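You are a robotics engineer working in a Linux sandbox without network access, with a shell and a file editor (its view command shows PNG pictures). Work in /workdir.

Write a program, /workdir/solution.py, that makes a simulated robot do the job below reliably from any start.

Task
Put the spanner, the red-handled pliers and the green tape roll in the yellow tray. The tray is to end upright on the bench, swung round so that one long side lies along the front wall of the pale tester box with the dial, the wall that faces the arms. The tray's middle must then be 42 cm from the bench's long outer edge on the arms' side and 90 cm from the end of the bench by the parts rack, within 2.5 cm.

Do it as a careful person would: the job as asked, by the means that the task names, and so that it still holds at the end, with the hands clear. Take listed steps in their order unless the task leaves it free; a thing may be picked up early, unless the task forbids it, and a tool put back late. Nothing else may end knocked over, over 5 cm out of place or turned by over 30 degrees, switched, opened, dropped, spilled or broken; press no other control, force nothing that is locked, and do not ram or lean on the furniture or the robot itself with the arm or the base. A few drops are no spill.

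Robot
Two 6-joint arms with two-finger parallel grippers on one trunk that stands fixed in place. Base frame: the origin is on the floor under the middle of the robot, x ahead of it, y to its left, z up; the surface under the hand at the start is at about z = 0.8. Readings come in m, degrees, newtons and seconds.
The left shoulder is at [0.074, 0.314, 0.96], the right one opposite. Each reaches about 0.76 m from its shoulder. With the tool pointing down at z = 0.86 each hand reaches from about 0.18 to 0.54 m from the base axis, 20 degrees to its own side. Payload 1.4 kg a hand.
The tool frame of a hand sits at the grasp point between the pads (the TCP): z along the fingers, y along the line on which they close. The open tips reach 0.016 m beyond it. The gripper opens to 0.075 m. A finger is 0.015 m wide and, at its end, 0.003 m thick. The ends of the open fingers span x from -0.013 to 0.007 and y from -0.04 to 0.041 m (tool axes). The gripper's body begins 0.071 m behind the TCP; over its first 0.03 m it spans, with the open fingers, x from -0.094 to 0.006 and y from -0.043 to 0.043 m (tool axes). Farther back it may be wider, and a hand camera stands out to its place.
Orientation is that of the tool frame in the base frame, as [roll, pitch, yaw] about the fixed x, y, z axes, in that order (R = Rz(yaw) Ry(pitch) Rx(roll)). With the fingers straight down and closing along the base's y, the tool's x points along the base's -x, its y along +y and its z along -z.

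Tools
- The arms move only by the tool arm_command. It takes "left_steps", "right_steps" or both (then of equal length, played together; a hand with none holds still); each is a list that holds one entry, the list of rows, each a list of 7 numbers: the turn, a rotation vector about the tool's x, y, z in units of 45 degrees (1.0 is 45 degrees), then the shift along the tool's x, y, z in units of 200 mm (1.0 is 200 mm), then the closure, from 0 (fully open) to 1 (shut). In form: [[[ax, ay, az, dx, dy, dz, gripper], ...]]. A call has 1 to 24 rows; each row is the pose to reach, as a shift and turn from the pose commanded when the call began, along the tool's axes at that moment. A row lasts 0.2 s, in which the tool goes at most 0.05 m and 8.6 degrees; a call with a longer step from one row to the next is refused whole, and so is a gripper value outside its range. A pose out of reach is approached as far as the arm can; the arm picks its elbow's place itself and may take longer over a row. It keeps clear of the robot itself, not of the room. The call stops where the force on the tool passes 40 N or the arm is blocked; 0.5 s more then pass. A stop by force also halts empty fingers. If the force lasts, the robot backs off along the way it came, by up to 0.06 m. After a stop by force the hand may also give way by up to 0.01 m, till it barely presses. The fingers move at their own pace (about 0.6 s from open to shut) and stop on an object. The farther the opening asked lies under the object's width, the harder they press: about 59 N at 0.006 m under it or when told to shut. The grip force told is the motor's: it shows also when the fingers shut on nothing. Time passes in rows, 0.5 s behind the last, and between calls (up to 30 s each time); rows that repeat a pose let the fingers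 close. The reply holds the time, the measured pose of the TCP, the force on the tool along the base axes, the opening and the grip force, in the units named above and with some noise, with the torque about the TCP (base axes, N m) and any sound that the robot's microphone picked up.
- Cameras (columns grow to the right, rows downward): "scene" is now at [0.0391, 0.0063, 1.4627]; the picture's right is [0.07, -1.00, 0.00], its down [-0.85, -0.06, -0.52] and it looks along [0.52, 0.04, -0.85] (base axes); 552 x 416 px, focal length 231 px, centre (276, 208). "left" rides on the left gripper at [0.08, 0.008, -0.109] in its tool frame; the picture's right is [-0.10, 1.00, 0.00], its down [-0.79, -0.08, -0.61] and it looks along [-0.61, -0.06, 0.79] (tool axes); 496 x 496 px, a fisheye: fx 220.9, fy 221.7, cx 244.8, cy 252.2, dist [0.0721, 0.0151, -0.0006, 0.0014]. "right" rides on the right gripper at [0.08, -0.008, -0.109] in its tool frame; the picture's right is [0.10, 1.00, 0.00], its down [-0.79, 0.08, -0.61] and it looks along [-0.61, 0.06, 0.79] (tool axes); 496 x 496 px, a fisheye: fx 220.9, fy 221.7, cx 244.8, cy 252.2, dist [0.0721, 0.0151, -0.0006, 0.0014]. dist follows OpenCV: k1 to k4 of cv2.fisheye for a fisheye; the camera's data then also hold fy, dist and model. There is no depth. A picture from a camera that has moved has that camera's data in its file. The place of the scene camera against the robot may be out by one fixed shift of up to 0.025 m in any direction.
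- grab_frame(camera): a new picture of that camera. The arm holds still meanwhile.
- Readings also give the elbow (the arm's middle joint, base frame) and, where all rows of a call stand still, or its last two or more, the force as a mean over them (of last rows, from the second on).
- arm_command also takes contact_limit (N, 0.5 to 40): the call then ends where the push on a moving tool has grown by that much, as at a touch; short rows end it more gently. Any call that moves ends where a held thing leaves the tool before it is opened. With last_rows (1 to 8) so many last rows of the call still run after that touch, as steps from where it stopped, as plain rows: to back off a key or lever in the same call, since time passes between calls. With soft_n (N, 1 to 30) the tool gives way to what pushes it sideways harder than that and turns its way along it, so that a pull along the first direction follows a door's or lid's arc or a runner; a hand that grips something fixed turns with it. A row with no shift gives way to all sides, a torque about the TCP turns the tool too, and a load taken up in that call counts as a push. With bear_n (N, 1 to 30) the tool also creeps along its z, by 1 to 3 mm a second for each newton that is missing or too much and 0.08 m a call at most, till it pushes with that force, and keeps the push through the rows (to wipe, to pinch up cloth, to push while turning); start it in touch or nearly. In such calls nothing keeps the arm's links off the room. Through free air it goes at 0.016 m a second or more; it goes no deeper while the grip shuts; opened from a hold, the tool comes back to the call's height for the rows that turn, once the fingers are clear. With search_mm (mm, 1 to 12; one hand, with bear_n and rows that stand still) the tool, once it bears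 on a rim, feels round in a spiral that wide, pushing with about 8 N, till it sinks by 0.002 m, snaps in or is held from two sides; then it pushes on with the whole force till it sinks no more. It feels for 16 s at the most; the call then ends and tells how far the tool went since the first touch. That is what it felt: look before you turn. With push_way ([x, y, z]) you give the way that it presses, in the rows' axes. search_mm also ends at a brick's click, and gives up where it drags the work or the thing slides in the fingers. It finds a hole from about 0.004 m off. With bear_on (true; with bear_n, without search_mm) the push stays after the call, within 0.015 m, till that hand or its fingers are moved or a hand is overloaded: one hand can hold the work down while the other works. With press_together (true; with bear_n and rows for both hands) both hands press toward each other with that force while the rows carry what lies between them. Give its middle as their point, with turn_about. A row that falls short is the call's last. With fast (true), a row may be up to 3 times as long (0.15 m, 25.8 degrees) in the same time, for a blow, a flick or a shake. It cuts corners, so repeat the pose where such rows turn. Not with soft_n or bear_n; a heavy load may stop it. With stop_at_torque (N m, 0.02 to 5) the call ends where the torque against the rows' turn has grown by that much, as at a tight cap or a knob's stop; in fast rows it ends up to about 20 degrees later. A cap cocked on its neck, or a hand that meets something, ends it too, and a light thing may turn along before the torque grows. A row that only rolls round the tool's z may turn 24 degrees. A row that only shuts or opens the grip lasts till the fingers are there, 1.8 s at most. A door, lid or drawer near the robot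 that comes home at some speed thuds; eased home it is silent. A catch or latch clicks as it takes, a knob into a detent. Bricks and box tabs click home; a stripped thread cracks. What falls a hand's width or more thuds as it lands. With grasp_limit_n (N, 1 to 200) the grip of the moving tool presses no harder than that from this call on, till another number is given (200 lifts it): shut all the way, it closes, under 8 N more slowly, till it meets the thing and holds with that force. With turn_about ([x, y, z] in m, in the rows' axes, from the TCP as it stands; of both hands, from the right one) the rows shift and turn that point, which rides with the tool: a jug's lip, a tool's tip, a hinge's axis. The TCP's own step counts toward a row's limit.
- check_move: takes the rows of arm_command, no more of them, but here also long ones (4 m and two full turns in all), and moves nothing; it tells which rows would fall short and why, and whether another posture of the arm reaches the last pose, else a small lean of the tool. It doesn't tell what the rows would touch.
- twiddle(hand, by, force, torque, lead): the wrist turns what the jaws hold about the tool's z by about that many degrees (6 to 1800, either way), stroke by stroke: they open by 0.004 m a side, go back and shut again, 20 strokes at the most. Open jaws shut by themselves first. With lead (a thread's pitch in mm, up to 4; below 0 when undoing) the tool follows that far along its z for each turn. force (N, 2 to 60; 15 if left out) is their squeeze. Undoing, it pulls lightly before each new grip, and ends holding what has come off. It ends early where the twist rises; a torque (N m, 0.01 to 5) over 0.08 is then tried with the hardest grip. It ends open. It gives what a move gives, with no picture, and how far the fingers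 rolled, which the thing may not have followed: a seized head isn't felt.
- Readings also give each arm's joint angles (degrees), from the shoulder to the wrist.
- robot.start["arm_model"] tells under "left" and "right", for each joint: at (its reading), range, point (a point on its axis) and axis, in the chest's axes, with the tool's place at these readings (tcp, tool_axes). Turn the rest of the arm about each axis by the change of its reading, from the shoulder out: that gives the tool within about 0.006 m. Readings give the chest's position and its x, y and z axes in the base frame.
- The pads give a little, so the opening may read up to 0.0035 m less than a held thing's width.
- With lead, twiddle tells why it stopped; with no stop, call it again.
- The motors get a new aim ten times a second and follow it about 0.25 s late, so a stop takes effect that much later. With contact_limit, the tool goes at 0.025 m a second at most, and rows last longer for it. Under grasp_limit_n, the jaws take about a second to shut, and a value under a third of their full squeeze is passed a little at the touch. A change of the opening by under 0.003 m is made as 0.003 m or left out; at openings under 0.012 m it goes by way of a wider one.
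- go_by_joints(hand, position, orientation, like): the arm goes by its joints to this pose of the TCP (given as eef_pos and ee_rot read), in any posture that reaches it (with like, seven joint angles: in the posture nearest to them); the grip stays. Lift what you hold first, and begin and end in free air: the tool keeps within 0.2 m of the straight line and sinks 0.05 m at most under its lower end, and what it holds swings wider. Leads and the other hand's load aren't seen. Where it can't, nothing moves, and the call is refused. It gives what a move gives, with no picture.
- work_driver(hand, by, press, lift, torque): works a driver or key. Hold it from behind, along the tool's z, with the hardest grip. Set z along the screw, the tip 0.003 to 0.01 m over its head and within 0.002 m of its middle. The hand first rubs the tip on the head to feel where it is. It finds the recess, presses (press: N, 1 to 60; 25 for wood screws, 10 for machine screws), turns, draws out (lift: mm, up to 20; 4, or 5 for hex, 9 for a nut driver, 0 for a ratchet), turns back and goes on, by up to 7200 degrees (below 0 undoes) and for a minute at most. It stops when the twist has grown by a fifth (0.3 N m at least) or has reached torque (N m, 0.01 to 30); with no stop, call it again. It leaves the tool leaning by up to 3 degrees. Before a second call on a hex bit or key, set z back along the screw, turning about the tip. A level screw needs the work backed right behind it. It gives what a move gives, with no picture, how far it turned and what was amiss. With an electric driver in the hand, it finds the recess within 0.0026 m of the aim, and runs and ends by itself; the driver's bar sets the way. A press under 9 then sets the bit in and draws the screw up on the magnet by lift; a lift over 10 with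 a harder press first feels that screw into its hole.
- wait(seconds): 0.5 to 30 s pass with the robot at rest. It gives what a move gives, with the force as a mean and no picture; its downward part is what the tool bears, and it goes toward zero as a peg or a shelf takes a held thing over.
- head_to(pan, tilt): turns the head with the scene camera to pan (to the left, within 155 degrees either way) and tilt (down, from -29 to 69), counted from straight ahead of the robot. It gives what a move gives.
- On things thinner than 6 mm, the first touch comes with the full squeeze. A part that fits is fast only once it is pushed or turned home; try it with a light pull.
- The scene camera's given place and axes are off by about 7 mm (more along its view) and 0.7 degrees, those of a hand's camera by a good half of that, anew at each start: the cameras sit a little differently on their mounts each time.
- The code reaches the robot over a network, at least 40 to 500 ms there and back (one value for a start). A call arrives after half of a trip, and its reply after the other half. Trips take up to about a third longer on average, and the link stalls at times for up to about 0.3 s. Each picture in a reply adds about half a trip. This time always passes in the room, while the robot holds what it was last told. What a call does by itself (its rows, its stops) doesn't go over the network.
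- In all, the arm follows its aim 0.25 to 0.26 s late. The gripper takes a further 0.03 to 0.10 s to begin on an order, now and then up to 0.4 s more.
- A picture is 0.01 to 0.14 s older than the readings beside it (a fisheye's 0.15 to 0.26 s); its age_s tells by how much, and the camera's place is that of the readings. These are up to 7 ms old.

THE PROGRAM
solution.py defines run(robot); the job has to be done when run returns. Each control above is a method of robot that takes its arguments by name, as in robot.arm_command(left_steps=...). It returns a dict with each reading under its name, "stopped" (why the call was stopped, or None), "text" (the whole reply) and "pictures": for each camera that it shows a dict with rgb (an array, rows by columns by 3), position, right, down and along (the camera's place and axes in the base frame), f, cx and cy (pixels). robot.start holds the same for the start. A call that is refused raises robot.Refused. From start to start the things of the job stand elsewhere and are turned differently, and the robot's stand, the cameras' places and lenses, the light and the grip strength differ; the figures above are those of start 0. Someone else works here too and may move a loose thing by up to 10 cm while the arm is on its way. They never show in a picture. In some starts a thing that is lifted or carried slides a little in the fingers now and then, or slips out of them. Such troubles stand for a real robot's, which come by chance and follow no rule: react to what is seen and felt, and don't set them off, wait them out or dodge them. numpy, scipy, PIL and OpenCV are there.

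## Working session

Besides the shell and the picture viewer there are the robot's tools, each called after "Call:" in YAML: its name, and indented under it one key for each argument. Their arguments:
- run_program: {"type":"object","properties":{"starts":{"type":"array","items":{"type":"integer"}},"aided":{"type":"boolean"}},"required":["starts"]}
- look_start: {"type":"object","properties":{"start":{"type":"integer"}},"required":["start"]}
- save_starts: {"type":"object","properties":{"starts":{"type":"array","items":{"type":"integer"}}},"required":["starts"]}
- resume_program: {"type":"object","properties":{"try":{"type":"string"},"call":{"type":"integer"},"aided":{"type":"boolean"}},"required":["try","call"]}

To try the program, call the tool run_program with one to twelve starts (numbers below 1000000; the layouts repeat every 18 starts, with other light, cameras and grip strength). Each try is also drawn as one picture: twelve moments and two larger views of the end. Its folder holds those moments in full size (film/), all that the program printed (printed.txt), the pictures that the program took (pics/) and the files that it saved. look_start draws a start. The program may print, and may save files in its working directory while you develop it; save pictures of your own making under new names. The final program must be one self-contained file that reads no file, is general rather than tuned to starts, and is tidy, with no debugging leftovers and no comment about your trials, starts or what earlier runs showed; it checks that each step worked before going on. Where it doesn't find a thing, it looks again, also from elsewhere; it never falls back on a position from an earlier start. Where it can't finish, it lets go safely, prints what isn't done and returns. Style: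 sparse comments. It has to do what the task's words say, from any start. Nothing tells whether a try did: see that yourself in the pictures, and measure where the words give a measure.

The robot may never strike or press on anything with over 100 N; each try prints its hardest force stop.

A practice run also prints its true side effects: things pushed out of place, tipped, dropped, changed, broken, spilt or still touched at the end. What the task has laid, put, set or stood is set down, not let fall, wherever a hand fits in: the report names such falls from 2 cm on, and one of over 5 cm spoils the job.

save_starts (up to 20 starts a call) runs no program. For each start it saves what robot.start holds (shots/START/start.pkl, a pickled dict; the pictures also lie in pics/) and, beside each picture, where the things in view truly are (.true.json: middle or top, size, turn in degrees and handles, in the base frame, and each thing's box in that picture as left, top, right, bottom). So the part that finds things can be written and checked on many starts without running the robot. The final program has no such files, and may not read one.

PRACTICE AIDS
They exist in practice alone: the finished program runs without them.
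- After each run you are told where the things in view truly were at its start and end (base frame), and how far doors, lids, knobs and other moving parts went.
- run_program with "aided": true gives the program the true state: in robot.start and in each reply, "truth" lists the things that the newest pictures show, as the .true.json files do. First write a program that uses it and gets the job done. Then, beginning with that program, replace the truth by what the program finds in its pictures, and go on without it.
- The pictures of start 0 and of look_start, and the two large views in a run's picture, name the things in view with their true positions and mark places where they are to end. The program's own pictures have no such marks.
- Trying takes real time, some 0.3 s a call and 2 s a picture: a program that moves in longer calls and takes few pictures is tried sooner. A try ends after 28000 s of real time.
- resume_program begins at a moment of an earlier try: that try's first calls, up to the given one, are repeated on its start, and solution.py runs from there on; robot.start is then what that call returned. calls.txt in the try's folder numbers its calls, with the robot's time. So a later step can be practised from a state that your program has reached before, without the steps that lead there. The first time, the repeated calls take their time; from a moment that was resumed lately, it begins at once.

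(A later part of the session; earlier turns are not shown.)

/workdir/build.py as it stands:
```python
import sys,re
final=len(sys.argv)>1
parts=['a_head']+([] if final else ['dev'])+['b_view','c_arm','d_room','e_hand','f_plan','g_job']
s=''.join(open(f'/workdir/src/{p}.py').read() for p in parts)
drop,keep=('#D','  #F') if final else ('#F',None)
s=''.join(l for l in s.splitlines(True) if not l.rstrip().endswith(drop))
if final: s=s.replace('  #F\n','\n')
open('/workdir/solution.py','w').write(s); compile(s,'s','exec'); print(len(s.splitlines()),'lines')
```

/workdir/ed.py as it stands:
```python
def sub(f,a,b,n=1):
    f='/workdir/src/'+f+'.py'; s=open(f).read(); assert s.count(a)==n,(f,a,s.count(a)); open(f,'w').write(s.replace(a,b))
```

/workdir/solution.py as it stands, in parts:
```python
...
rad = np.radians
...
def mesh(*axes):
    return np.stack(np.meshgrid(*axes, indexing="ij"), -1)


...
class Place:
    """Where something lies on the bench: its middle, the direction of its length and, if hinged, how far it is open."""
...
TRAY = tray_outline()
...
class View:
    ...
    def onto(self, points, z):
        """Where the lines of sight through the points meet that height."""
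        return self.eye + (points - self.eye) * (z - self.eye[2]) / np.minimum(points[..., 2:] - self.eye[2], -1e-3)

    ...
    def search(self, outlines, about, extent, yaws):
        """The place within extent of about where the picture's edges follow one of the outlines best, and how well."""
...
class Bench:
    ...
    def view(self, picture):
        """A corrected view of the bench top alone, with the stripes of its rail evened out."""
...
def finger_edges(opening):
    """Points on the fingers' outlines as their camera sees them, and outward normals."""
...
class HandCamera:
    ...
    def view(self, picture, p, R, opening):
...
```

```bash
cd /workdir && python3 build.py
```

```text
1328 lines
```

Call:
resume_program:
  try: "032_start122"
  call: 91

```text
start 122: the program ran to its end; ended at 616 s after 101 calls; force stops 0; side effects: none; picture: runs/034_start122/film.png
truly, at the start (base frame, m): spanner middle [0.358, 0.392, 0.804], turned -89.0 degrees; parts tray middle [0.47, -0.03, 0.845], turned -65.0 degrees; pliers middle [0.39, 0.217, 0.808], turned 174.0 degrees; insulating tape middle [0.422, -0.291, 0.809], turned -38.0 degrees; long bolt middle [0.368, -0.397, 0.893], turned -86.0 degrees; long bolt middle [0.275, -0.404, 0.893], turned -86.0 degrees; tub at the bench end middle [0.54, -0.27, 0.821], turned -90.0 degrees; finished motor middle [0.325, -0.447, 0.875], turned -86.0 degrees; long bolt middle [0.573, 0.247, 0.898], turned -90.0 degrees; motor cover middle [0.325, -0.447, 0.996], turned -86.0 degrees; pump cord middle [0.475, -0.452, 1.021]; long bolt middle [0.573, 0.153, 0.898], turned -90.0 degrees; open motor middle [0.62, 0.38, 0.875], turned -90.0 degrees; waiting motor middle [0.62, 0.2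, 0.875], turned -90.0 degrees; motor cover middle [0.62, 0.2, 0.996], turned -90.0 degrees; long bolt middle [0.667, 0.153, 0.898], turned -90.0 degrees
truly, at the end (base frame, m): spanner middle [0.644, -0.019, 0.808], turned -131.0 degrees; parts tray middle [0.646, -0.042, 0.845], turned -90.0 degrees; pliers middle [0.654, -0.043, 0.814], turned 120.0 degrees; insulating tape middle [0.664, 0.011, 0.823], turned 177.0 degrees; motor cover middle [0.325, -0.447, 0.996], turned -86.0 degrees; long bolt middle [0.275, -0.404, 0.893], turned -86.0 degrees; long bolt middle [0.282, -0.497, 0.893], turned -86.0 degrees; long bolt middle [0.27, -0.538, 0.893], turned -82.0 degrees; motor cover middle [0.323, -0.578, 0.996], turned -82.0 degrees; finished motor middle [0.325, -0.447, 0.875], turned -86.0 degrees; long bolt middle [0.368, -0.397, 0.893], turned -86.0 degrees; long bolt middle [0.283, -0.631, 0.893], turned -82.0 degrees; finished motor middle [0.323, -0.578, 0.875], turned -82.0 degrees; long bolt middle [0.271, -0.654, 0.893], turned -93.0 degrees; pump cord middle [0.475, -0.452, 1.021]; motor cover middle [0.315, -0.703, 0.996], turned -93.0 degrees
truly, parts that move: tester switch turns from 0 (shut) to 44 (open) degrees: -0 at the start, -0 to -0 on the way, -0 at the end; test button slides from 0 (shut) to 4 (open) mm: -0 at the start, -0 to -0 on the way, -0 at the end
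Setback: no sight of the spanner.
```

```bash
cd /workdir && python3 - <<'E'
from ed import sub
sub('d_room','''    guess, score = view.search([TRAY], about, extent, yaws)
''','''    guess, score = view.search([TRAY], about, extent, yaws)  #D
    guess, _ = view.search([TRAY], about, extent, yaws)  #F
''')
E
python3 build.py final && grep -n 'note(\|#D\|#F\|pickle\|open(\|truth\|LOG\|dump' solution.py; python3 -m pyflakes solution.py 2>&1 | head; awk 'length>140' solution.py | wc -l; python3 - <<'E'
import ast,re,collections
s=open('/workdir/solution.py').read(); t=ast.parse(s)
words=collections.Counter(re.findall(r'[A-Za-z_]\w*',s))
print('names used once:',[n for n in {getattr(x,'name',None) for x in ast.walk(t) if isinstance(x,(ast.FunctionDef,ast.ClassDef))}|{x.id for x in ast.walk(t) if isinstance(x,ast.Name) and isinstance(x.ctx,ast.Store)}|{x.attr for x in ast.walk(t) if isinstance(x,ast.Attribute) and isinstance(x.ctx,ast.Store)}|{(a.asname or a.name) for x in ast.walk(t) if isinstance(x,(ast.Import,ast.ImportFrom)) for a in x.names} if words[n]==1])
for f in ast.walk(t):
    if isinstance(f,ast.FunctionDef):
        st={x.id for x in ast.walk(f) if isinstance(x,ast.Name) and isinstance(x.ctx,ast.Store)}|{a.arg for a in f.args.args}; ld={x.id for x in ast.walk(f) if isinstance(x,ast.Name) and isinstance(x.ctx,ast.Load)}
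        if st-ld-{'_','self'}: print(f.name,st-ld-{'_','self'})
E
grep -n '#' solution.py | cut -c1-170; sed -n '/^    def approach/,/^    def put/p' solution.py; tail -12 solution.py
```

```text
1302 lines
python3.13: No module named pyflakes
1
names used once: []
21:PIVOT = 0.05  # how far the pliers' hinge lies ahead of their middle
83:# ---------------------------------------------------------------- shapes
115:    # Edges that run on past its ends belong to something else.
154:    discs: np.ndarray  # rows of (x, radius) that cover it
156:    spots: tuple  # where along x to take it, best first
159:    hover: float  # how far over the grasp the last look is taken
190:# ---------------------------------------------------------------- pictures
259:            # Steel is paler than the mat, and less lilac than both mat and rail.
353:# ---------------------------------------------------------------- arms
359:SPIN = 117  # degrees either way that the last joint turns
360:CREEP = 0.003  # m a row, while the tool seeks a light push
480:# ---------------------------------------------------------------- the bench and what stands on it
590:    # Shiny housings mirror the bench, so what lies between a dark foot and the next clutter counts as clutter too.
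598:    # What runs out of the picture may be of any height.
601:    # Of a clear tub only the rim shows, and it stands nearer than it seems.
645:        # Tall things have thin bolts round them, and cords that run from their tops across the bench.
685:# ---------------------------------------------------------------- the hand's shape and camera
736:# ---------------------------------------------------------------- planning
748:    pull: tuple = ()  # given where the shut fingers are to draw a thing along, not to take it
799:    rolls = rad([0] if thing is SPANNER else [0, 7, -7, 14, -14])  # a raised finger passes over so flat a thing
803:        # Handles that lie open fit between the fingers only near their hinge.
912:# ---------------------------------------------------------------- the job
916:LOOKOUTS = ("left", 0.13, 0.27), ("left", 0.13, 0.5), ("left", 0.26, 0.38), ("right", 0.18, -0.16)  # hand, inland, y
919:SKIM = 0.004  # how far the fingers ease off the bench while they draw
920:HEMMED_IN = 14  # the cost of a grasp that has too little room
942:    # Less of the outline will do for a clear colour, or just where the thing is expected.
952:        self.held = None  # (thing, where it lay, grasp)
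956:    # ---- looking
1039:    # ---- moving
1109:    # ---- loading
1216:    # ---- the tray
1251:    # ---- all of it
    def approach(self, thing, place):
        for may_shift in (True, True, False):
            self.room.add(thing, place)
            grasp = plan_grasp(self.room, thing, place, self.contents, self.failed)
            aside = may_shift and plan_shift(self.room, thing, grasp)
            if not aside:
                break
            self.slide_tray(aside)
            self.survey()
        if grasp.cost > HEMMED_IN and self.drawn[thing] < 3:
            grasp = min(grasp, plan_draw(self.room, thing, place, self.failed), key=lambda pose: pose.cost)
        self.arms.grip(grasp.hand, 0 if grasp.pull else thing.opening)
        self.travel(grasp, 0.11, thing)
        return grasp

    def aim(self, thing):
        """Bring the fingers close over the thing, looking on the way; returns its place and the grasp."""
        place = self.find(thing)
        grasp = self.approach(thing, place)
        for _ in range(8):
            seen = self.sight(grasp, thing, place)
            if thing is SPANNER:
                place = replace(place, yaw=seen.yaw - wrap(seen.yaw - place.yaw, np.pi))
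            if seen.gap(place) > 0.025 or abs(wrap(seen.yaw - place.yaw)) > rad(14) or seen.spread > place.spread + rad(6):
                self.rise(grasp.hand, 0.12)
                self.track_tray()
                place, grasp = seen, self.approach(thing, seen)
                continue
            place, grasp = seen, grasp.carried(place, seen)
            p = self.arms.pose(grasp.hand)[0]
            if grasp.pull or (p[2] - grasp.p[2] < thing.hover + 0.02 and np.hypot(*(grasp.p - p)[:2]) < 0.005):
                break
            if self.lower(Pose(grasp.hand, grasp.p + thing.hover * UP, grasp.R), touch=False) > 0.02:
                self.give_up(grasp, f"something is in the way of the {thing.name}")
        return place, grasp

    def draw_out(self, thing, hook):
        self.drawn[thing] += 1
        if self.lower(hook, touch=True) < 0.02:
            p, R = self.arms.pose(hook.hand)
            self.check(self.straight(hook.hand, p + hook.pull + SKIM * UP, R, step=0.008))
        raise Trouble(f"the {thing.name} first had to be drawn into the open")

    def give_up(self, grasp, reason):
        self.failed.append(grasp)
        raise Trouble(reason)

    def pick(self, thing):
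        """Take the thing up; returns how much too high the hand's place read when it stood on the bench."""
        place, grasp = self.aim(thing)
        hand = grasp.hand
        if grasp.pull:
            self.draw_out(thing, grasp)
        if self.lower(grasp, touch=True) + min(place.z - BENCH_Z, 0) > 0.01:
            self.give_up(grasp, f"the fingers did not get down beside the {thing.name}")
        seen, _, support = match(self.hand_view(hand), thing, place, 0.12, thing.yaws)
        if support > 0.85 and seen.gap(place) > 0.03:
            self.give_up(grasp, f"the {thing.name} did not stay between the fingers")
        self.arms.grip(hand, 0)
        if not self.holds(hand, thing):
            self.give_up(grasp, f"the fingers missed the {thing.name}")
        p, R = self.arms.pose(hand)
        height = grasp.p[2] - place.z + BENCH_Z
        self.held = thing, Place(place.x, place.y, place.yaw), Pose(hand, np.array([*p[:2], height]), R)
        self.rise(hand)
        return p[2] - height

    def put(self, misreading):
            else:
                return
            tries[thing or "tray"] += 1


def run(robot):
    job = Job(robot)
    job.work()
    for thing in job.wanted:
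        print(f"Not done: putting the {thing.name} in the tray.")
    if not job.tray_placed:
        print("Not done: setting the tray along the tester box.")
```

```bash
cd /workdir && awk 'length>135{print NR": "$0}' solution.py
```

```text
697:     middle = [(-0.044, 0, -0.12, 0.033), (-0.044, 0, -0.15, 0.033), (0.08, 0, -0.109, 0.018), (0.05, 0, -0.12, 0.012), (0.015, 0, -0.125, 0.012)]
712:     finger = np.vstack([finger_edges(opening)[0][:28], mesh([0.006, -0.02], opening / 2 + np.array([0, 0.026]), [-0.075]).reshape(-1, 3)])
926:     guess, score = max((view.search(thing.outlines, Place(*view.onto(rough.foot, z)[:2], z=z), (0.02, 0.02), rough.yaw + rad([-3, 0, 3]))
```

```bash
cd /workdir && python3 - <<'E'
from ed import sub
sub('e_hand','''(0.08, 0, -0.109, 0.018), (0.05, 0, -0.12, 0.012), (0.015, 0, -0.125, 0.012)]''','''
              (0.08, 0, -0.109, 0.018), (0.05, 0, -0.12, 0.012), (0.015, 0, -0.125, 0.012)]''')
sub('e_hand','(-0.044, 0, -0.15, 0.033), \n','(-0.044, 0, -0.15, 0.033),\n')
sub('e_hand','''    finger = np.vstack([finger_edges(opening)[0][:28], mesh([0.006, -0.02], opening / 2 + np.array([0, 0.026]), [-0.075]).reshape(-1, 3)])
''','''    root = mesh([0.006, -0.02], opening / 2 + np.array([0, 0.026]), [-0.075]).reshape(-1, 3)
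    finger = np.vstack([finger_edges(opening)[0][:28], root])
''')
sub('g_job','''    guess, score = max((view.search(thing.outlines, Place(*view.onto(rough.foot, z)[:2], z=z), (0.02, 0.02), rough.yaw + rad([-3, 0, 3]))
''','''    near = rough.yaw + rad([-3, 0, 3])
    guess, score = max((view.search(thing.outlines, Place(*view.onto(rough.foot, z)[:2], z=z), (0.02, 0.02), near)
''')
E
python3 build.py final && python3 -c "import solution" && md5sum solution.py && cp solution.py v/final1.py
```

```text
1305 lines
70be4b0d499b63c47d2360640504d605  solution.py
```

Call:
run_program:
  starts: [134,135,136,137,138,139,140,141,142,143,144,145]

```text
start 134: the program ran to its end; ended at 393 s after 157 calls; force stops 0; side effects: none; picture: runs/035_start134/film.png
truly, at the start (base frame, m): spanner middle [0.397, 0.447, 0.804], turned 113.0 degrees; parts tray middle [0.52, 0.02, 0.845], turned -65.0 degrees; pliers middle [0.432, 0.271, 0.808], turned 148.0 degrees; insulating tape middle [0.342, -0.265, 0.809], turned -101.0 degrees; bench end top [0.87, 0.27, 0.8], turned -90.0 degrees; long bolt middle [0.418, -0.347, 0.893], turned -86.0 degrees; tub at the bench end middle [0.59, -0.22, 0.821], turned -90.0 degrees; finished motor middle [0.375, -0.397, 0.875], turned -86.0 degrees; pump cord middle [0.525, -0.402, 1.021]; motor cover middle [0.375, -0.397, 0.996], turned -86.0 degrees; long bolt middle [0.325, -0.354, 0.893], turned -86.0 degrees; long bolt middle [0.623, 0.297, 0.898], turned -90.0 degrees; long bolt middle [0.623, 0.203, 0.898], turned -90.0 degrees; waiting motor middle [0.67, 0.25, 0.875], turned -90.0 degrees; pump cord middle [0.554, -0.567, 0.987]; motor cover middle [0.67, 0.25, 0.996], turned -90.0 degrees
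truly, at the end (base frame, m): spanner middle [0.678, 0.013, 0.808], turned 61.0 degrees; parts tray middle [0.695, 0.007, 0.845], turned -90.0 degrees; pliers middle [0.7, -0.003, 0.814], turned 129.0 degrees; insulating tape middle [0.702, 0.084, 0.817], turned 123.0 degrees; motor cover middle [0.375, -0.397, 0.996], turned -86.0 degrees; long bolt middle [0.32, -0.488, 0.893], turned -82.0 degrees; long bolt middle [0.332, -0.447, 0.893], turned -86.0 degrees; motor cover middle [0.373, -0.528, 0.996], turned -82.0 degrees; long bolt middle [0.325, -0.354, 0.893], turned -86.0 degrees; long bolt middle [0.333, -0.581, 0.893], turned -82.0 degrees; long bolt middle [0.321, -0.604, 0.893], turned -93.0 degrees; finished motor middle [0.375, -0.397, 0.875], turned -86.0 degrees; long bolt middle [0.413, -0.475, 0.893], turned -82.0 degrees; finished motor middle [0.373, -0.528, 0.875], turned -82.0 degrees; motor cover middle [0.365, -0.653, 0.996], turned -93.0 degrees; long bolt middle [0.418, -0.347, 0.893], turned -86.0 degrees
truly, parts that move: test button slides from 0 (shut) to 4 (open) mm: -0 at the start, -0 to -0 on the way, -0 at the end

start 135: the program ran to its end; ended at 424 s after 161 calls; force stops 0; side effects: none; picture: runs/035_start135/film.png
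truly, at the start (base frame, m): spanner middle [0.348, 0.372, 0.804], turned 17.0 degrees; parts tray middle [0.47, -0.03, 0.845], turned -65.0 degrees; pliers middle [0.383, 0.214, 0.808], turned -176.0 degrees; insulating tape middle [0.29, -0.288, 0.809], turned 82.0 degrees; bench end top [0.82, 0.22, 0.8], turned -90.0 degrees; long bolt middle [0.368, -0.397, 0.893], turned -86.0 degrees; long bolt middle [0.275, -0.404, 0.893], turned -86.0 degrees; tub at the bench end middle [0.54, -0.27, 0.821], turned -90.0 degrees; finished motor middle [0.325, -0.447, 0.875], turned -86.0 degrees; motor cover middle [0.325, -0.447, 0.996], turned -86.0 degrees; long bolt middle [0.573, 0.247, 0.898], turned -90.0 degrees; pump cord middle [0.475, -0.452, 1.021]; long bolt middle [0.573, 0.153, 0.898], turned -90.0 degrees; open motor middle [0.62, 0.38, 0.875], turned -90.0 degrees; waiting motor middle [0.62, 0.2, 0.875], turned -90.0 degrees; motor cover middle [0.62, 0.2, 0.996], turned -90.0 degrees
truly, at the end (base frame, m): spanner middle [0.647, -0.012, 0.808], turned 49.0 degrees; parts tray middle [0.643, -0.04, 0.845], turned -90.0 degrees; pliers middle [0.654, -0.055, 0.814], turned 110.0 degrees; insulating tape middle [0.642, -0.018, 0.83], turned -9.0 degrees; motor cover middle [0.325, -0.447, 0.996], turned -86.0 degrees; long bolt middle [0.275, -0.404, 0.893], turned -86.0 degrees; long bolt middle [0.282, -0.497, 0.893], turned -86.0 degrees; long bolt middle [0.27, -0.538, 0.893], turned -82.0 degrees; motor cover middle [0.323, -0.578, 0.996], turned -82.0 degrees; finished motor middle [0.325, -0.447, 0.875], turned -86.0 degrees; long bolt middle [0.368, -0.397, 0.893], turned -86.0 degrees; finished motor middle [0.323, -0.578, 0.875], turned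 -82.0 degrees; pump cord middle [0.475, -0.452, 1.021]; long bolt middle [0.271, -0.654, 0.893], turned -93.0 degrees; motor cover middle [0.315, -0.703, 0.996], turned -93.0 degrees; finished motor middle [0.315, -0.703, 0.875], turned -93.0 degrees
truly, parts that move: tester switch turns from 0 (shut) to 44 (open) degrees: -0 at the start, -0 to -0 on the way, -0 at the end; test button slides from 0 (shut) to 4 (open) mm: -0 at the start, -0 to -0 on the way, -0 at the end

start 136: the program ran to its end; ended at 371 s after 145 calls; force stops 0; side effects: none; picture: runs/035_start136/film.png
truly, at the start (base frame, m): spanner middle [0.425, 0.447, 0.804], turned -52.0 degrees; parts tray middle [0.52, 0.07, 0.845], turned -65.0 degrees; pliers middle [0.425, 0.321, 0.808], turned -8.0 degrees; insulating tape middle [0.375, -0.197, 0.809], turned -25.0 degrees; bench end top [0.87, 0.32, 0.8], turned -90.0 degrees; long bolt middle [0.418, -0.297, 0.893], turned -86.0 degrees; long bolt middle [0.325, -0.304, 0.893], turned -86.0 degrees; finished motor middle [0.375, -0.347, 0.875], turned -86.0 degrees; motor cover middle [0.375, -0.347, 0.996], turned -86.0 degrees; long bolt middle [0.332, -0.397, 0.893], turned -86.0 degrees; tub at the bench end middle [0.59, -0.17, 0.821], turned -90.0 degrees; long bolt middle [0.32, -0.438, 0.893], turned -82.0 degrees; pump cord middle [0.525, -0.352, 1.021]; long bolt middle [0.623, 0.253, 0.898], turned -90.0 degrees; long bolt middle [0.623, 0.347, 0.898], turned -90.0 degrees; finished motor middle [0.373, -0.478, 0.875], turned -82.0 degrees
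truly, at the end (base frame, m): spanner middle [0.685, 0.06, 0.808], turned 60.0 degrees; parts tray middle [0.693, 0.064, 0.845], turned -90.0 degrees; pliers middle [0.679, 0.058, 0.817], turned -63.0 degrees; insulating tape middle [0.723, 0.062, 0.827], turned -144.0 degrees; bench end top [0.87, 0.32, 0.8], turned -90.0 degrees; long bolt middle [0.32, -0.438, 0.893], turned -82.0 degrees; motor cover middle [0.373, -0.478, 0.996], turned -82.0 degrees; motor cover middle [0.375, -0.347, 0.996], turned -86.0 degrees; long bolt middle [0.332, -0.397, 0.893], turned -86.0 degrees; long bolt middle [0.325, -0.304, 0.893], turned -86.0 degrees; long bolt middle [0.333, -0.531, 0.893], turned -82.0 degrees; long bolt middle [0.321, -0.554, 0.893], turned -93.0 degrees; motor cover middle [0.365, -0.603, 0.996], turned -93.0 degrees; finished motor middle [0.373, -0.478, 0.875], turned -82.0 degrees; finished motor middle [0.375, -0.347, 0.875], turned -86.0 degrees; long bolt middle [0.413, -0.425, 0.893], turned -82.0 degrees
truly, parts that move: test button slides from 0 (shut) to 4 (open) mm: -0 at the start, -0 to -0 on the way, -0 at the end

start 137: the program ran to its end; ended at 365 s after 154 calls; force stops 0; side effects: none; picture: runs/035_start137/film.png
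truly, at the start (base frame, m): spanner middle [0.419, 0.499, 0.804], turned 165.0 degrees; parts tray middle [0.47, 0.07, 0.845], turned -65.0 degrees; pliers middle [0.346, 0.303, 0.808], turned 159.0 degrees; insulating tape middle [0.369, -0.23, 0.809], turned -100.0 degrees; bench end top [0.82, 0.32, 0.8], turned -90.0 degrees; long bolt middle [0.396, -0.303, 0.893], turned -97.0 degrees; long bolt middle [0.385, -0.395, 0.893], turned -97.0 degrees; pump cord middle [0.488, -0.368, 1.019]; tub at the bench end middle [0.54, -0.17, 0.821], turned -90.0 degrees; finished motor middle [0.344, -0.343, 0.875], turned -97.0 degrees; motor cover middle [0.344, -0.343, 0.996], turned -97.0 degrees; long bolt middle [0.363, -0.425, 0.893], turned -82.0 degrees; long bolt middle [0.573, 0.347, 0.898], turned -90.0 degrees; long bolt middle [0.573, 0.253, 0.898], turned -90.0 degrees; long bolt middle [0.304, -0.291, 0.893], turned -97.0 degrees; long bolt middle [0.293, -0.384, 0.893], turned -97.0 degrees
truly, at the end (base frame, m): spanner middle [0.669, 0.073, 0.808], turned 82.0 degrees; parts tray middle [0.648, 0.058, 0.845], turned -90.0 degrees; pliers middle [0.645, 0.043, 0.816], turned 111.0 degrees; insulating tape middle [0.66, 0.002, 0.832], turned -42.0 degrees; bench end top [0.82, 0.32, 0.8], turned -90.0 degrees; motor cover middle [0.323, -0.478, 0.996], turned -82.0 degrees; long bolt middle [0.27, -0.438, 0.893], turned -82.0 degrees; motor cover middle [0.344, -0.343, 0.996], turned -97.0 degrees; long bolt middle [0.293, -0.384, 0.893], turned -97.0 degrees; long bolt middle [0.283, -0.531, 0.893], turned -82.0 degrees; long bolt middle [0.271, -0.554, 0.893], turned -93.0 degrees; long bolt middle [0.304, -0.291, 0.893], turned -97.0 degrees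; motor cover middle [0.315, -0.603, 0.996], turned -93.0 degrees; long bolt middle [0.363, -0.425, 0.893], turned -82.0 degrees; finished motor middle [0.323, -0.478, 0.875], turned -82.0 degrees; finished motor middle [0.344, -0.343, 0.875], turned -97.0 degrees
truly, parts that move: test button slides from 0 (shut) to 4 (open) mm: -0 at the start, -0 to -0 on the way, -0 at the end

start 138: the program ran to its end; ended at 388 s after 147 calls; force stops 0; side effects: none; picture: runs/035_start138/film.png
truly, at the start (base frame, m): spanner middle [0.335, 0.332, 0.804], turned 2.0 degrees; parts tray middle [0.47, -0.03, 0.845], turned -65.0 degrees; pliers middle [0.421, 0.244, 0.808], turned -5.0 degrees; insulating tape middle [0.408, -0.266, 0.809], turned 177.0 degrees; bench end top [0.82, 0.22, 0.8], turned -90.0 degrees; long bolt middle [0.368, -0.397, 0.893], turned -86.0 degrees; tub at the bench end middle [0.54, -0.27, 0.821], turned -90.0 degrees; long bolt middle [0.275, -0.404, 0.893], turned -86.0 degrees; finished motor middle [0.325, -0.447, 0.875], turned -86.0 degrees; motor cover middle [0.325, -0.447, 0.996], turned -86.0 degrees; long bolt middle [0.573, 0.247, 0.898], turned -90.0 degrees; pump cord middle [0.475, -0.452, 1.021]; long bolt middle [0.573, 0.153, 0.898], turned -90.0 degrees; open motor middle [0.62, 0.38, 0.875], turned -90.0 degrees; waiting motor middle [0.62, 0.2, 0.875], turned -90.0 degrees; motor cover middle [0.62, 0.2, 0.996], turned -90.0 degrees
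truly, at the end (base frame, m): spanner middle [0.649, -0.012, 0.808], turned 53.0 degrees; parts tray middle [0.644, -0.039, 0.845], turned -90.0 degrees; pliers middle [0.647, -0.046, 0.816], turned -56.0 degrees; insulating tape middle [0.637, -0.112, 0.813], turned -14.0 degrees; motor cover middle [0.325, -0.447, 0.996], turned -86.0 degrees; long bolt middle [0.275, -0.404, 0.893], turned -86.0 degrees; long bolt middle [0.282, -0.497, 0.893], turned -86.0 degrees; long bolt middle [0.27, -0.538, 0.893], turned -82.0 degrees; motor cover middle [0.323, -0.578, 0.996], turned -82.0 degrees; finished motor middle [0.325, -0.447, 0.875], turned -86.0 degrees; long bolt middle [0.368, -0.397, 0.893], turned -86.0 degrees; long bolt middle [0.283, -0.631, 0.893], turned -82.0 degrees; finished motor middle [0.323, -0.578, 0.875], turned -82.0 degrees; long bolt middle [0.271, -0.654, 0.893], turned -93.0 degrees; pump cord middle [0.475, -0.452, 1.021]; motor cover middle [0.315, -0.703, 0.996], turned -93.0 degrees
truly, parts that move: test button slides from 0 (shut) to 4 (open) mm: -0 at the start, -0 to -0 on the way, -0 at the end

start 139: the program ran to its end; ended at 367 s after 145 calls; force stops 0; side effects: none; picture: runs/035_start139/film.png
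truly, at the start (base frame, m): spanner middle [0.406, 0.373, 0.804], turned -173.0 degrees; parts tray middle [0.47, -0.03, 0.845], turned -65.0 degrees; pliers middle [0.478, 0.241, 0.808], turned 86.0 degrees; insulating tape middle [0.376, -0.323, 0.809], turned -26.0 degrees; bench end top [0.82, 0.22, 0.8], turned -90.0 degrees; long bolt middle [0.368, -0.397, 0.893], turned -86.0 degrees; tub at the bench end middle [0.54, -0.27, 0.821], turned -90.0 degrees; long bolt middle [0.275, -0.404, 0.893], turned -86.0 degrees; finished motor middle [0.325, -0.447, 0.875], turned -86.0 degrees; long bolt middle [0.573, 0.247, 0.898], turned -90.0 degrees; motor cover middle [0.325, -0.447, 0.996], turned -86.0 degrees; pump cord middle [0.475, -0.452, 1.021]; long bolt middle [0.573, 0.153, 0.898], turned -90.0 degrees; open motor middle [0.62, 0.38, 0.875], turned -90.0 degrees; waiting motor middle [0.62, 0.2, 0.875], turned -90.0 degrees; motor cover middle [0.62, 0.2, 0.996], turned -90.0 degrees
truly, at the end (base frame, m): spanner middle [0.643, -0.02, 0.808], turned -130.0 degrees; parts tray middle [0.645, -0.042, 0.845], turned -90.0 degrees; pliers middle [0.662, -0.064, 0.812], turned 62.0 degrees; insulating tape middle [0.616, 0.016, 0.813], turned 163.0 degrees; motor cover middle [0.325, -0.447, 0.996], turned -86.0 degrees; long bolt middle [0.275, -0.404, 0.893], turned -86.0 degrees; long bolt middle [0.282, -0.497, 0.893], turned -86.0 degrees; long bolt middle [0.27, -0.538, 0.893], turned -82.0 degrees; motor cover middle [0.323, -0.578, 0.996], turned -82.0 degrees; finished motor middle [0.325, -0.447, 0.875], turned -86.0 degrees; long bolt middle [0.368, -0.397, 0.893], turned -86.0 degrees; long bolt middle [0.283, -0.631, 0.893], turned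 -82.0 degrees; finished motor middle [0.323, -0.578, 0.875], turned -82.0 degrees; long bolt middle [0.271, -0.654, 0.893], turned -93.0 degrees; pump cord middle [0.475, -0.452, 1.021]; motor cover middle [0.315, -0.703, 0.996], turned -93.0 degrees
truly, parts that move: tester switch turns from 0 (shut) to 44 (open) degrees: -0 at the start, -0 to -0 on the way, -0 at the end; test button slides from 0 (shut) to 4 (open) mm: -0 at the start, -0 to -0 on the way, -0 at the end

start 140: the program ran to its end; ended at 360 s after 145 calls; force stops 0; side effects: none; picture: runs/035_start140/film.png
truly, at the start (base frame, m): spanner middle [0.358, 0.392, 0.804], turned -89.0 degrees; parts tray middle [0.47, -0.03, 0.845], turned -65.0 degrees; pliers middle [0.39, 0.217, 0.808], turned 174.0 degrees; insulating tape middle [0.422, -0.291, 0.809], turned -38.0 degrees; bench end top [0.82, 0.22, 0.8], turned -90.0 degrees; long bolt middle [0.368, -0.397, 0.893], turned -86.0 degrees; long bolt middle [0.275, -0.404, 0.893], turned -86.0 degrees; tub at the bench end middle [0.54, -0.27, 0.821], turned -90.0 degrees; finished motor middle [0.325, -0.447, 0.875], turned -86.0 degrees; long bolt middle [0.573, 0.247, 0.898], turned -90.0 degrees; motor cover middle [0.325, -0.447, 0.996], turned -86.0 degrees; pump cord middle [0.475, -0.452, 1.021]; long bolt middle [0.573, 0.153, 0.898], turned -90.0 degrees; open motor middle [0.62, 0.38, 0.875], turned -90.0 degrees; waiting motor middle [0.62, 0.2, 0.875], turned -90.0 degrees; motor cover middle [0.62, 0.2, 0.996], turned -90.0 degrees
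truly, at the end (base frame, m): spanner middle [0.648, -0.016, 0.808], turned -131.0 degrees; parts tray middle [0.645, -0.042, 0.845], turned -90.0 degrees; pliers middle [0.656, -0.043, 0.814], turned 120.0 degrees; insulating tape middle [0.646, -0.081, 0.832], turned -130.0 degrees; motor cover middle [0.325, -0.447, 0.996], turned -86.0 degrees; long bolt middle [0.275, -0.404, 0.893], turned -86.0 degrees; long bolt middle [0.282, -0.497, 0.893], turned -86.0 degrees; long bolt middle [0.27, -0.538, 0.893], turned -82.0 degrees; motor cover middle [0.323, -0.578, 0.996], turned -82.0 degrees; finished motor middle [0.325, -0.447, 0.875], turned -86.0 degrees; long bolt middle [0.368, -0.397, 0.893], turned -86.0 degrees; long bolt middle [0.283, -0.631, 0.893], turned -82.0 degrees; finished motor middle [0.323, -0.578, 0.875], turned -82.0 degrees; long bolt middle [0.271, -0.654, 0.893], turned -93.0 degrees; pump cord middle [0.475, -0.452, 1.021]; motor cover middle [0.315, -0.703, 0.996], turned -93.0 degrees
truly, parts that move: test button slides from 0 (shut) to 4 (open) mm: -0 at the start, -0 to -0 on the way, -0 at the end

start 141: the program ran to its end; ended at 363 s after 140 calls; force stops 0; side effects: none; picture: runs/035_start141/film.png
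truly, at the start (base frame, m): spanner middle [0.389, 0.394, 0.804], turned -7.0 degrees; parts tray middle [0.52, 0.02, 0.845], turned -65.0 degrees; pliers middle [0.506, 0.307, 0.808], turned -1.0 degrees; insulating tape middle [0.396, -0.28, 0.809], turned 57.0 degrees; bench end top [0.87, 0.27, 0.8], turned -90.0 degrees; long bolt middle [0.418, -0.347, 0.893], turned -86.0 degrees; tub at the bench end middle [0.59, -0.22, 0.821], turned -90.0 degrees; finished motor middle [0.375, -0.397, 0.875], turned -86.0 degrees; pump cord middle [0.525, -0.402, 1.021]; long bolt middle [0.325, -0.354, 0.893], turned -86.0 degrees; motor cover middle [0.375, -0.397, 0.996], turned -86.0 degrees; long bolt middle [0.623, 0.297, 0.898], turned -90.0 degrees; long bolt middle [0.623, 0.203, 0.898], turned -90.0 degrees; long bolt middle [0.32, -0.488, 0.893], turned -82.0 degrees; finished motor middle [0.373, -0.528, 0.875], turned -82.0 degrees; motor cover middle [0.373, -0.528, 0.996], turned -82.0 degrees
truly, at the end (base frame, m): spanner middle [0.687, 0.014, 0.808], turned 59.0 degrees; parts tray middle [0.692, 0.014, 0.845], turned -90.0 degrees; pliers middle [0.676, -0.008, 0.818], turned -73.0 degrees; insulating tape middle [0.718, -0.054, 0.823], turned 73.0 degrees; motor cover middle [0.375, -0.397, 0.996], turned -86.0 degrees; long bolt middle [0.32, -0.488, 0.893], turned -82.0 degrees; long bolt middle [0.332, -0.447, 0.893], turned -86.0 degrees; long bolt middle [0.325, -0.354, 0.893], turned -86.0 degrees; motor cover middle [0.373, -0.528, 0.996], turned -82.0 degrees; long bolt middle [0.333, -0.581, 0.893], turned -82.0 degrees; long bolt middle [0.321, -0.604, 0.893], turned -93.0 degrees; finished motor middle [0.375, -0.397, 0.875],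 turned -86.0 degrees; long bolt middle [0.413, -0.475, 0.893], turned -82.0 degrees; finished motor middle [0.373, -0.528, 0.875], turned -82.0 degrees; motor cover middle [0.365, -0.653, 0.996], turned -93.0 degrees; long bolt middle [0.418, -0.347, 0.893], turned -86.0 degrees
truly, parts that move: test button slides from 0 (shut) to 4 (open) mm: -0 at the start, -0 to -0 on the way, -0 at the end

start 142: the simulator could not run this start; take another

start 143: the program ran to its end; ended at 384 s after 143 calls; force stops 0; side effects: none; picture: runs/035_start143/film.png
truly, at the start (base frame, m): spanner middle [0.358, 0.375, 0.804], turned -139.0 degrees; parts tray middle [0.47, -0.03, 0.845], turned -65.0 degrees; pliers middle [0.431, 0.191, 0.808], turned -179.0 degrees; insulating tape middle [0.431, -0.288, 0.809], turned 169.0 degrees; bench end top [0.82, 0.22, 0.8], turned -90.0 degrees; long bolt middle [0.368, -0.397, 0.893], turned -86.0 degrees; long bolt middle [0.275, -0.404, 0.893], turned -86.0 degrees; tub at the bench end middle [0.54, -0.27, 0.821], turned -90.0 degrees; finished motor middle [0.325, -0.447, 0.875], turned -86.0 degrees; long bolt middle [0.573, 0.247, 0.898], turned -90.0 degrees; motor cover middle [0.325, -0.447, 0.996], turned -86.0 degrees; pump cord middle [0.475, -0.452, 1.021]; long bolt middle [0.573, 0.153, 0.898], turned -90.0 degrees; open motor middle [0.62, 0.38, 0.875], turned -90.0 degrees; waiting motor middle [0.62, 0.2, 0.875], turned -90.0 degrees; motor cover middle [0.62, 0.2, 0.996], turned -90.0 degrees
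truly, at the end (base frame, m): spanner middle [0.641, -0.015, 0.808], turned -126.0 degrees; parts tray middle [0.644, -0.041, 0.845], turned -90.0 degrees; pliers middle [0.649, -0.058, 0.813], turned 121.0 degrees; insulating tape middle [0.642, -0.087, 0.829], turned 77.0 degrees; motor cover middle [0.325, -0.447, 0.996], turned -86.0 degrees; long bolt middle [0.275, -0.404, 0.893], turned -86.0 degrees; long bolt middle [0.282, -0.497, 0.893], turned -86.0 degrees; long bolt middle [0.27, -0.538, 0.893], turned -82.0 degrees; motor cover middle [0.323, -0.578, 0.996], turned -82.0 degrees; finished motor middle [0.325, -0.447, 0.875], turned -86.0 degrees; long bolt middle [0.368, -0.397, 0.893], turned -86.0 degrees; long bolt middle [0.283, -0.631, 0.893], turned -82.0 degrees; finished motor middle [0.323, -0.578, 0.875], turned -82.0 degrees; long bolt middle [0.271, -0.654, 0.893], turned -93.0 degrees; pump cord middle [0.475, -0.452, 1.021]; motor cover middle [0.315, -0.703, 0.996], turned -93.0 degrees
truly, parts that move: tester switch turns from 0 (shut) to 44 (open) degrees: -0 at the start, -0 to -0 on the way, -0 at the end; test button slides from 0 (shut) to 4 (open) mm: -0 at the start, -0 to -0 on the way, -0 at the end

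start 144: the program ran to its end; ended at 407 s after 175 calls; force stops 0; side effects: none; picture: runs/035_start144/film.png
truly, at the start (base frame, m): spanner middle [0.414, 0.453, 0.804], turned -80.0 degrees; parts tray middle [0.52, 0.02, 0.845], turned -65.0 degrees; pliers middle [0.374, 0.277, 0.808], turned 3.0 degrees; insulating tape middle [0.399, -0.208, 0.809], turned -28.0 degrees; bench end top [0.87, 0.27, 0.8], turned -90.0 degrees; long bolt middle [0.418, -0.347, 0.893], turned -86.0 degrees; tub at the bench end middle [0.59, -0.22, 0.821], turned -90.0 degrees; finished motor middle [0.375, -0.397, 0.875], turned -86.0 degrees; long bolt middle [0.425, -0.44, 0.893], turned -86.0 degrees; pump cord middle [0.525, -0.402, 1.021]; long bolt middle [0.325, -0.354, 0.893], turned -86.0 degrees; motor cover middle [0.375, -0.397, 0.996], turned -86.0 degrees; finished motor middle [0.373, -0.528, 0.875], turned -82.0 degrees; motor cover middle [0.373, -0.528, 0.996], turned -82.0 degrees; pump cord middle [0.554, -0.567, 0.987]; screw tub middle [0.611, -0.558, 0.817], turned -90.0 degrees
truly, at the end (base frame, m): spanner middle [0.68, 0.03, 0.808], turned -119.0 degrees; parts tray middle [0.694, 0.01, 0.845], turned -90.0 degrees; pliers middle [0.703, -0.013, 0.814], turned -69.0 degrees; insulating tape middle [0.661, -0.036, 0.817], turned -27.0 degrees; motor cover middle [0.375, -0.397, 0.996], turned -86.0 degrees; long bolt middle [0.332, -0.447, 0.893], turned -86.0 degrees; long bolt middle [0.325, -0.354, 0.893], turned -86.0 degrees; long bolt middle [0.32, -0.488, 0.893], turned -82.0 degrees; motor cover middle [0.373, -0.528, 0.996], turned -82.0 degrees; long bolt middle [0.333, -0.581, 0.893], turned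 -82.0 degrees; finished motor middle [0.375, -0.397, 0.875], turned -86.0 degrees; long bolt middle [0.321, -0.604, 0.893], turned -93.0 degrees; long bolt middle [0.413, -0.475, 0.893], turned -82.0 degrees; finished motor middle [0.373, -0.528, 0.875], turned -82.0 degrees; long bolt middle [0.418, -0.347, 0.893], turned -86.0 degrees; motor cover middle [0.365, -0.653, 0.996], turned -93.0 degrees
truly, parts that move: test button slides from 0 (shut) to 4 (open) mm: -0 at the start, -0 to -0 on the way, -0 at the end

start 145: the program ran to its end; ended at 353 s after 144 calls; force stops 0; side effects: none; picture: runs/035_start145/film.png
truly, at the start (base frame, m): spanner middle [0.401, 0.405, 0.804], turned 175.0 degrees; parts tray middle [0.52, 0.02, 0.845], turned -65.0 degrees; pliers middle [0.373, 0.254, 0.808], turned 14.0 degrees; insulating tape middle [0.476, -0.227, 0.809], turned -149.0 degrees; bench end top [0.87, 0.27, 0.8], turned -90.0 degrees; long bolt middle [0.418, -0.347, 0.893], turned -86.0 degrees; tub at the bench end middle [0.59, -0.22, 0.821], turned -90.0 degrees; finished motor middle [0.375, -0.397, 0.875], turned -86.0 degrees; pump cord middle [0.525, -0.402, 1.021]; long bolt middle [0.325, -0.354, 0.893], turned -86.0 degrees; motor cover middle [0.375, -0.397, 0.996], turned -86.0 degrees; pump cord middle [0.554, -0.567, 0.987]; screw tub middle [0.611, -0.558, 0.817], turned -90.0 degrees; waiting motor's plug middle [0.782, -0.19, 0.812], turned -91.0 degrees; motor cover middle [0.67, 0.58, 0.854], turned -90.0 degrees; cord hank middle [0.626, -0.417, 1.262], turned -90.0 degrees
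truly, at the end (base frame, m): spanner middle [0.678, 0.033, 0.808], turned -117.0 degrees; parts tray middle [0.694, 0.012, 0.845], turned -90.0 degrees; pliers middle [0.674, -0.003, 0.816], turned -67.0 degrees; insulating tape middle [0.692, -0.016, 0.831], turned 162.0 degrees; motor cover middle [0.375, -0.397, 0.996], turned -86.0 degrees; long bolt middle [0.325, -0.354, 0.893], turned -86.0 degrees; long bolt middle [0.332, -0.447, 0.893], turned -86.0 degrees; long bolt middle [0.32, -0.488, 0.893], turned -82.0 degrees; motor cover middle [0.373, -0.528, 0.996], turned -82.0 degrees; finished motor middle [0.375, -0.397, 0.875], turned -86.0 degrees; long bolt middle [0.333, -0.581, 0.893], turned -82.0 degrees; long bolt middle [0.321, -0.604, 0.893], turned -93.0 degrees; long bolt middle [0.413, -0.475, 0.893], turned -82.0 degrees; long bolt middle [0.418, -0.347, 0.893], turned -86.0 degrees; finished motor middle [0.373, -0.528, 0.875], turned -82.0 degrees; motor cover middle [0.365, -0.653, 0.996], turned -93.0 degrees
truly, parts that move: tester switch turns from 0 (shut) to 44 (open) degrees: -0 at the start, -0 to -0 on the way, -0 at the end; test button slides from 0 (shut) to 4 (open) mm: -0 at the start, -0 to -0 on the way, -0 at the end
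```

```bash
cd /workdir && ls runs/035_start134/film | tr '\n' ' '; python3 - <<'E'
import glob,cv2,numpy as np
ims=[]
for d in sorted(glob.glob('/workdir/runs/035_*')):
    f=sorted(glob.glob(d+'/pics/*_scene.png'))
    if not f: continue
    im=cv2.imread(f[-1]); im=cv2.resize(im[40:330,130:552],(506,348),interpolation=cv2.INTER_CUBIC)
    cv2.putText(im,d[-3:],(5,22),0,0.8,(0,255,255),2); ims.append(im)
while len(ims)%3: ims.append(ims[0]*0)
cv2.imwrite('/workdir/v/a.png',np.vstack([np.hstack(ims[k:k+3]) for k in range(0,len(ims),3)]))
E
echo; for d in runs/035_*; do echo $d $(wc -c < $d/printed.txt 2>/dev/null) $(grep -ci 'stop\|left the\|thud' $d/calls.txt 2>/dev/null); done; md5sum solution.py runs/035_start134/solution.py
```

```text
00_0s.png 01_43s.png 02_90s.png 03_117s.png 04_142s.png 05_188s.png 06_235s.png 07_268s.png 08_319s.png 09_359s.png 10_374s.png 11_393s.png 
runs/035_start134 0 0
runs/035_start135 0 0
runs/035_start136 0 0
runs/035_start137 0 0
runs/035_start138 0 0
runs/035_start139 0 0
runs/035_start140 0 0
runs/035_start141 0 0
runs/035_start143 0 0
runs/035_start144 0 0
runs/035_start145 0 0
70be4b0d499b63c47d2360640504d605  solution.py
70be4b0d499b63c47d2360640504d605  runs/035_start134/solution.py
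```

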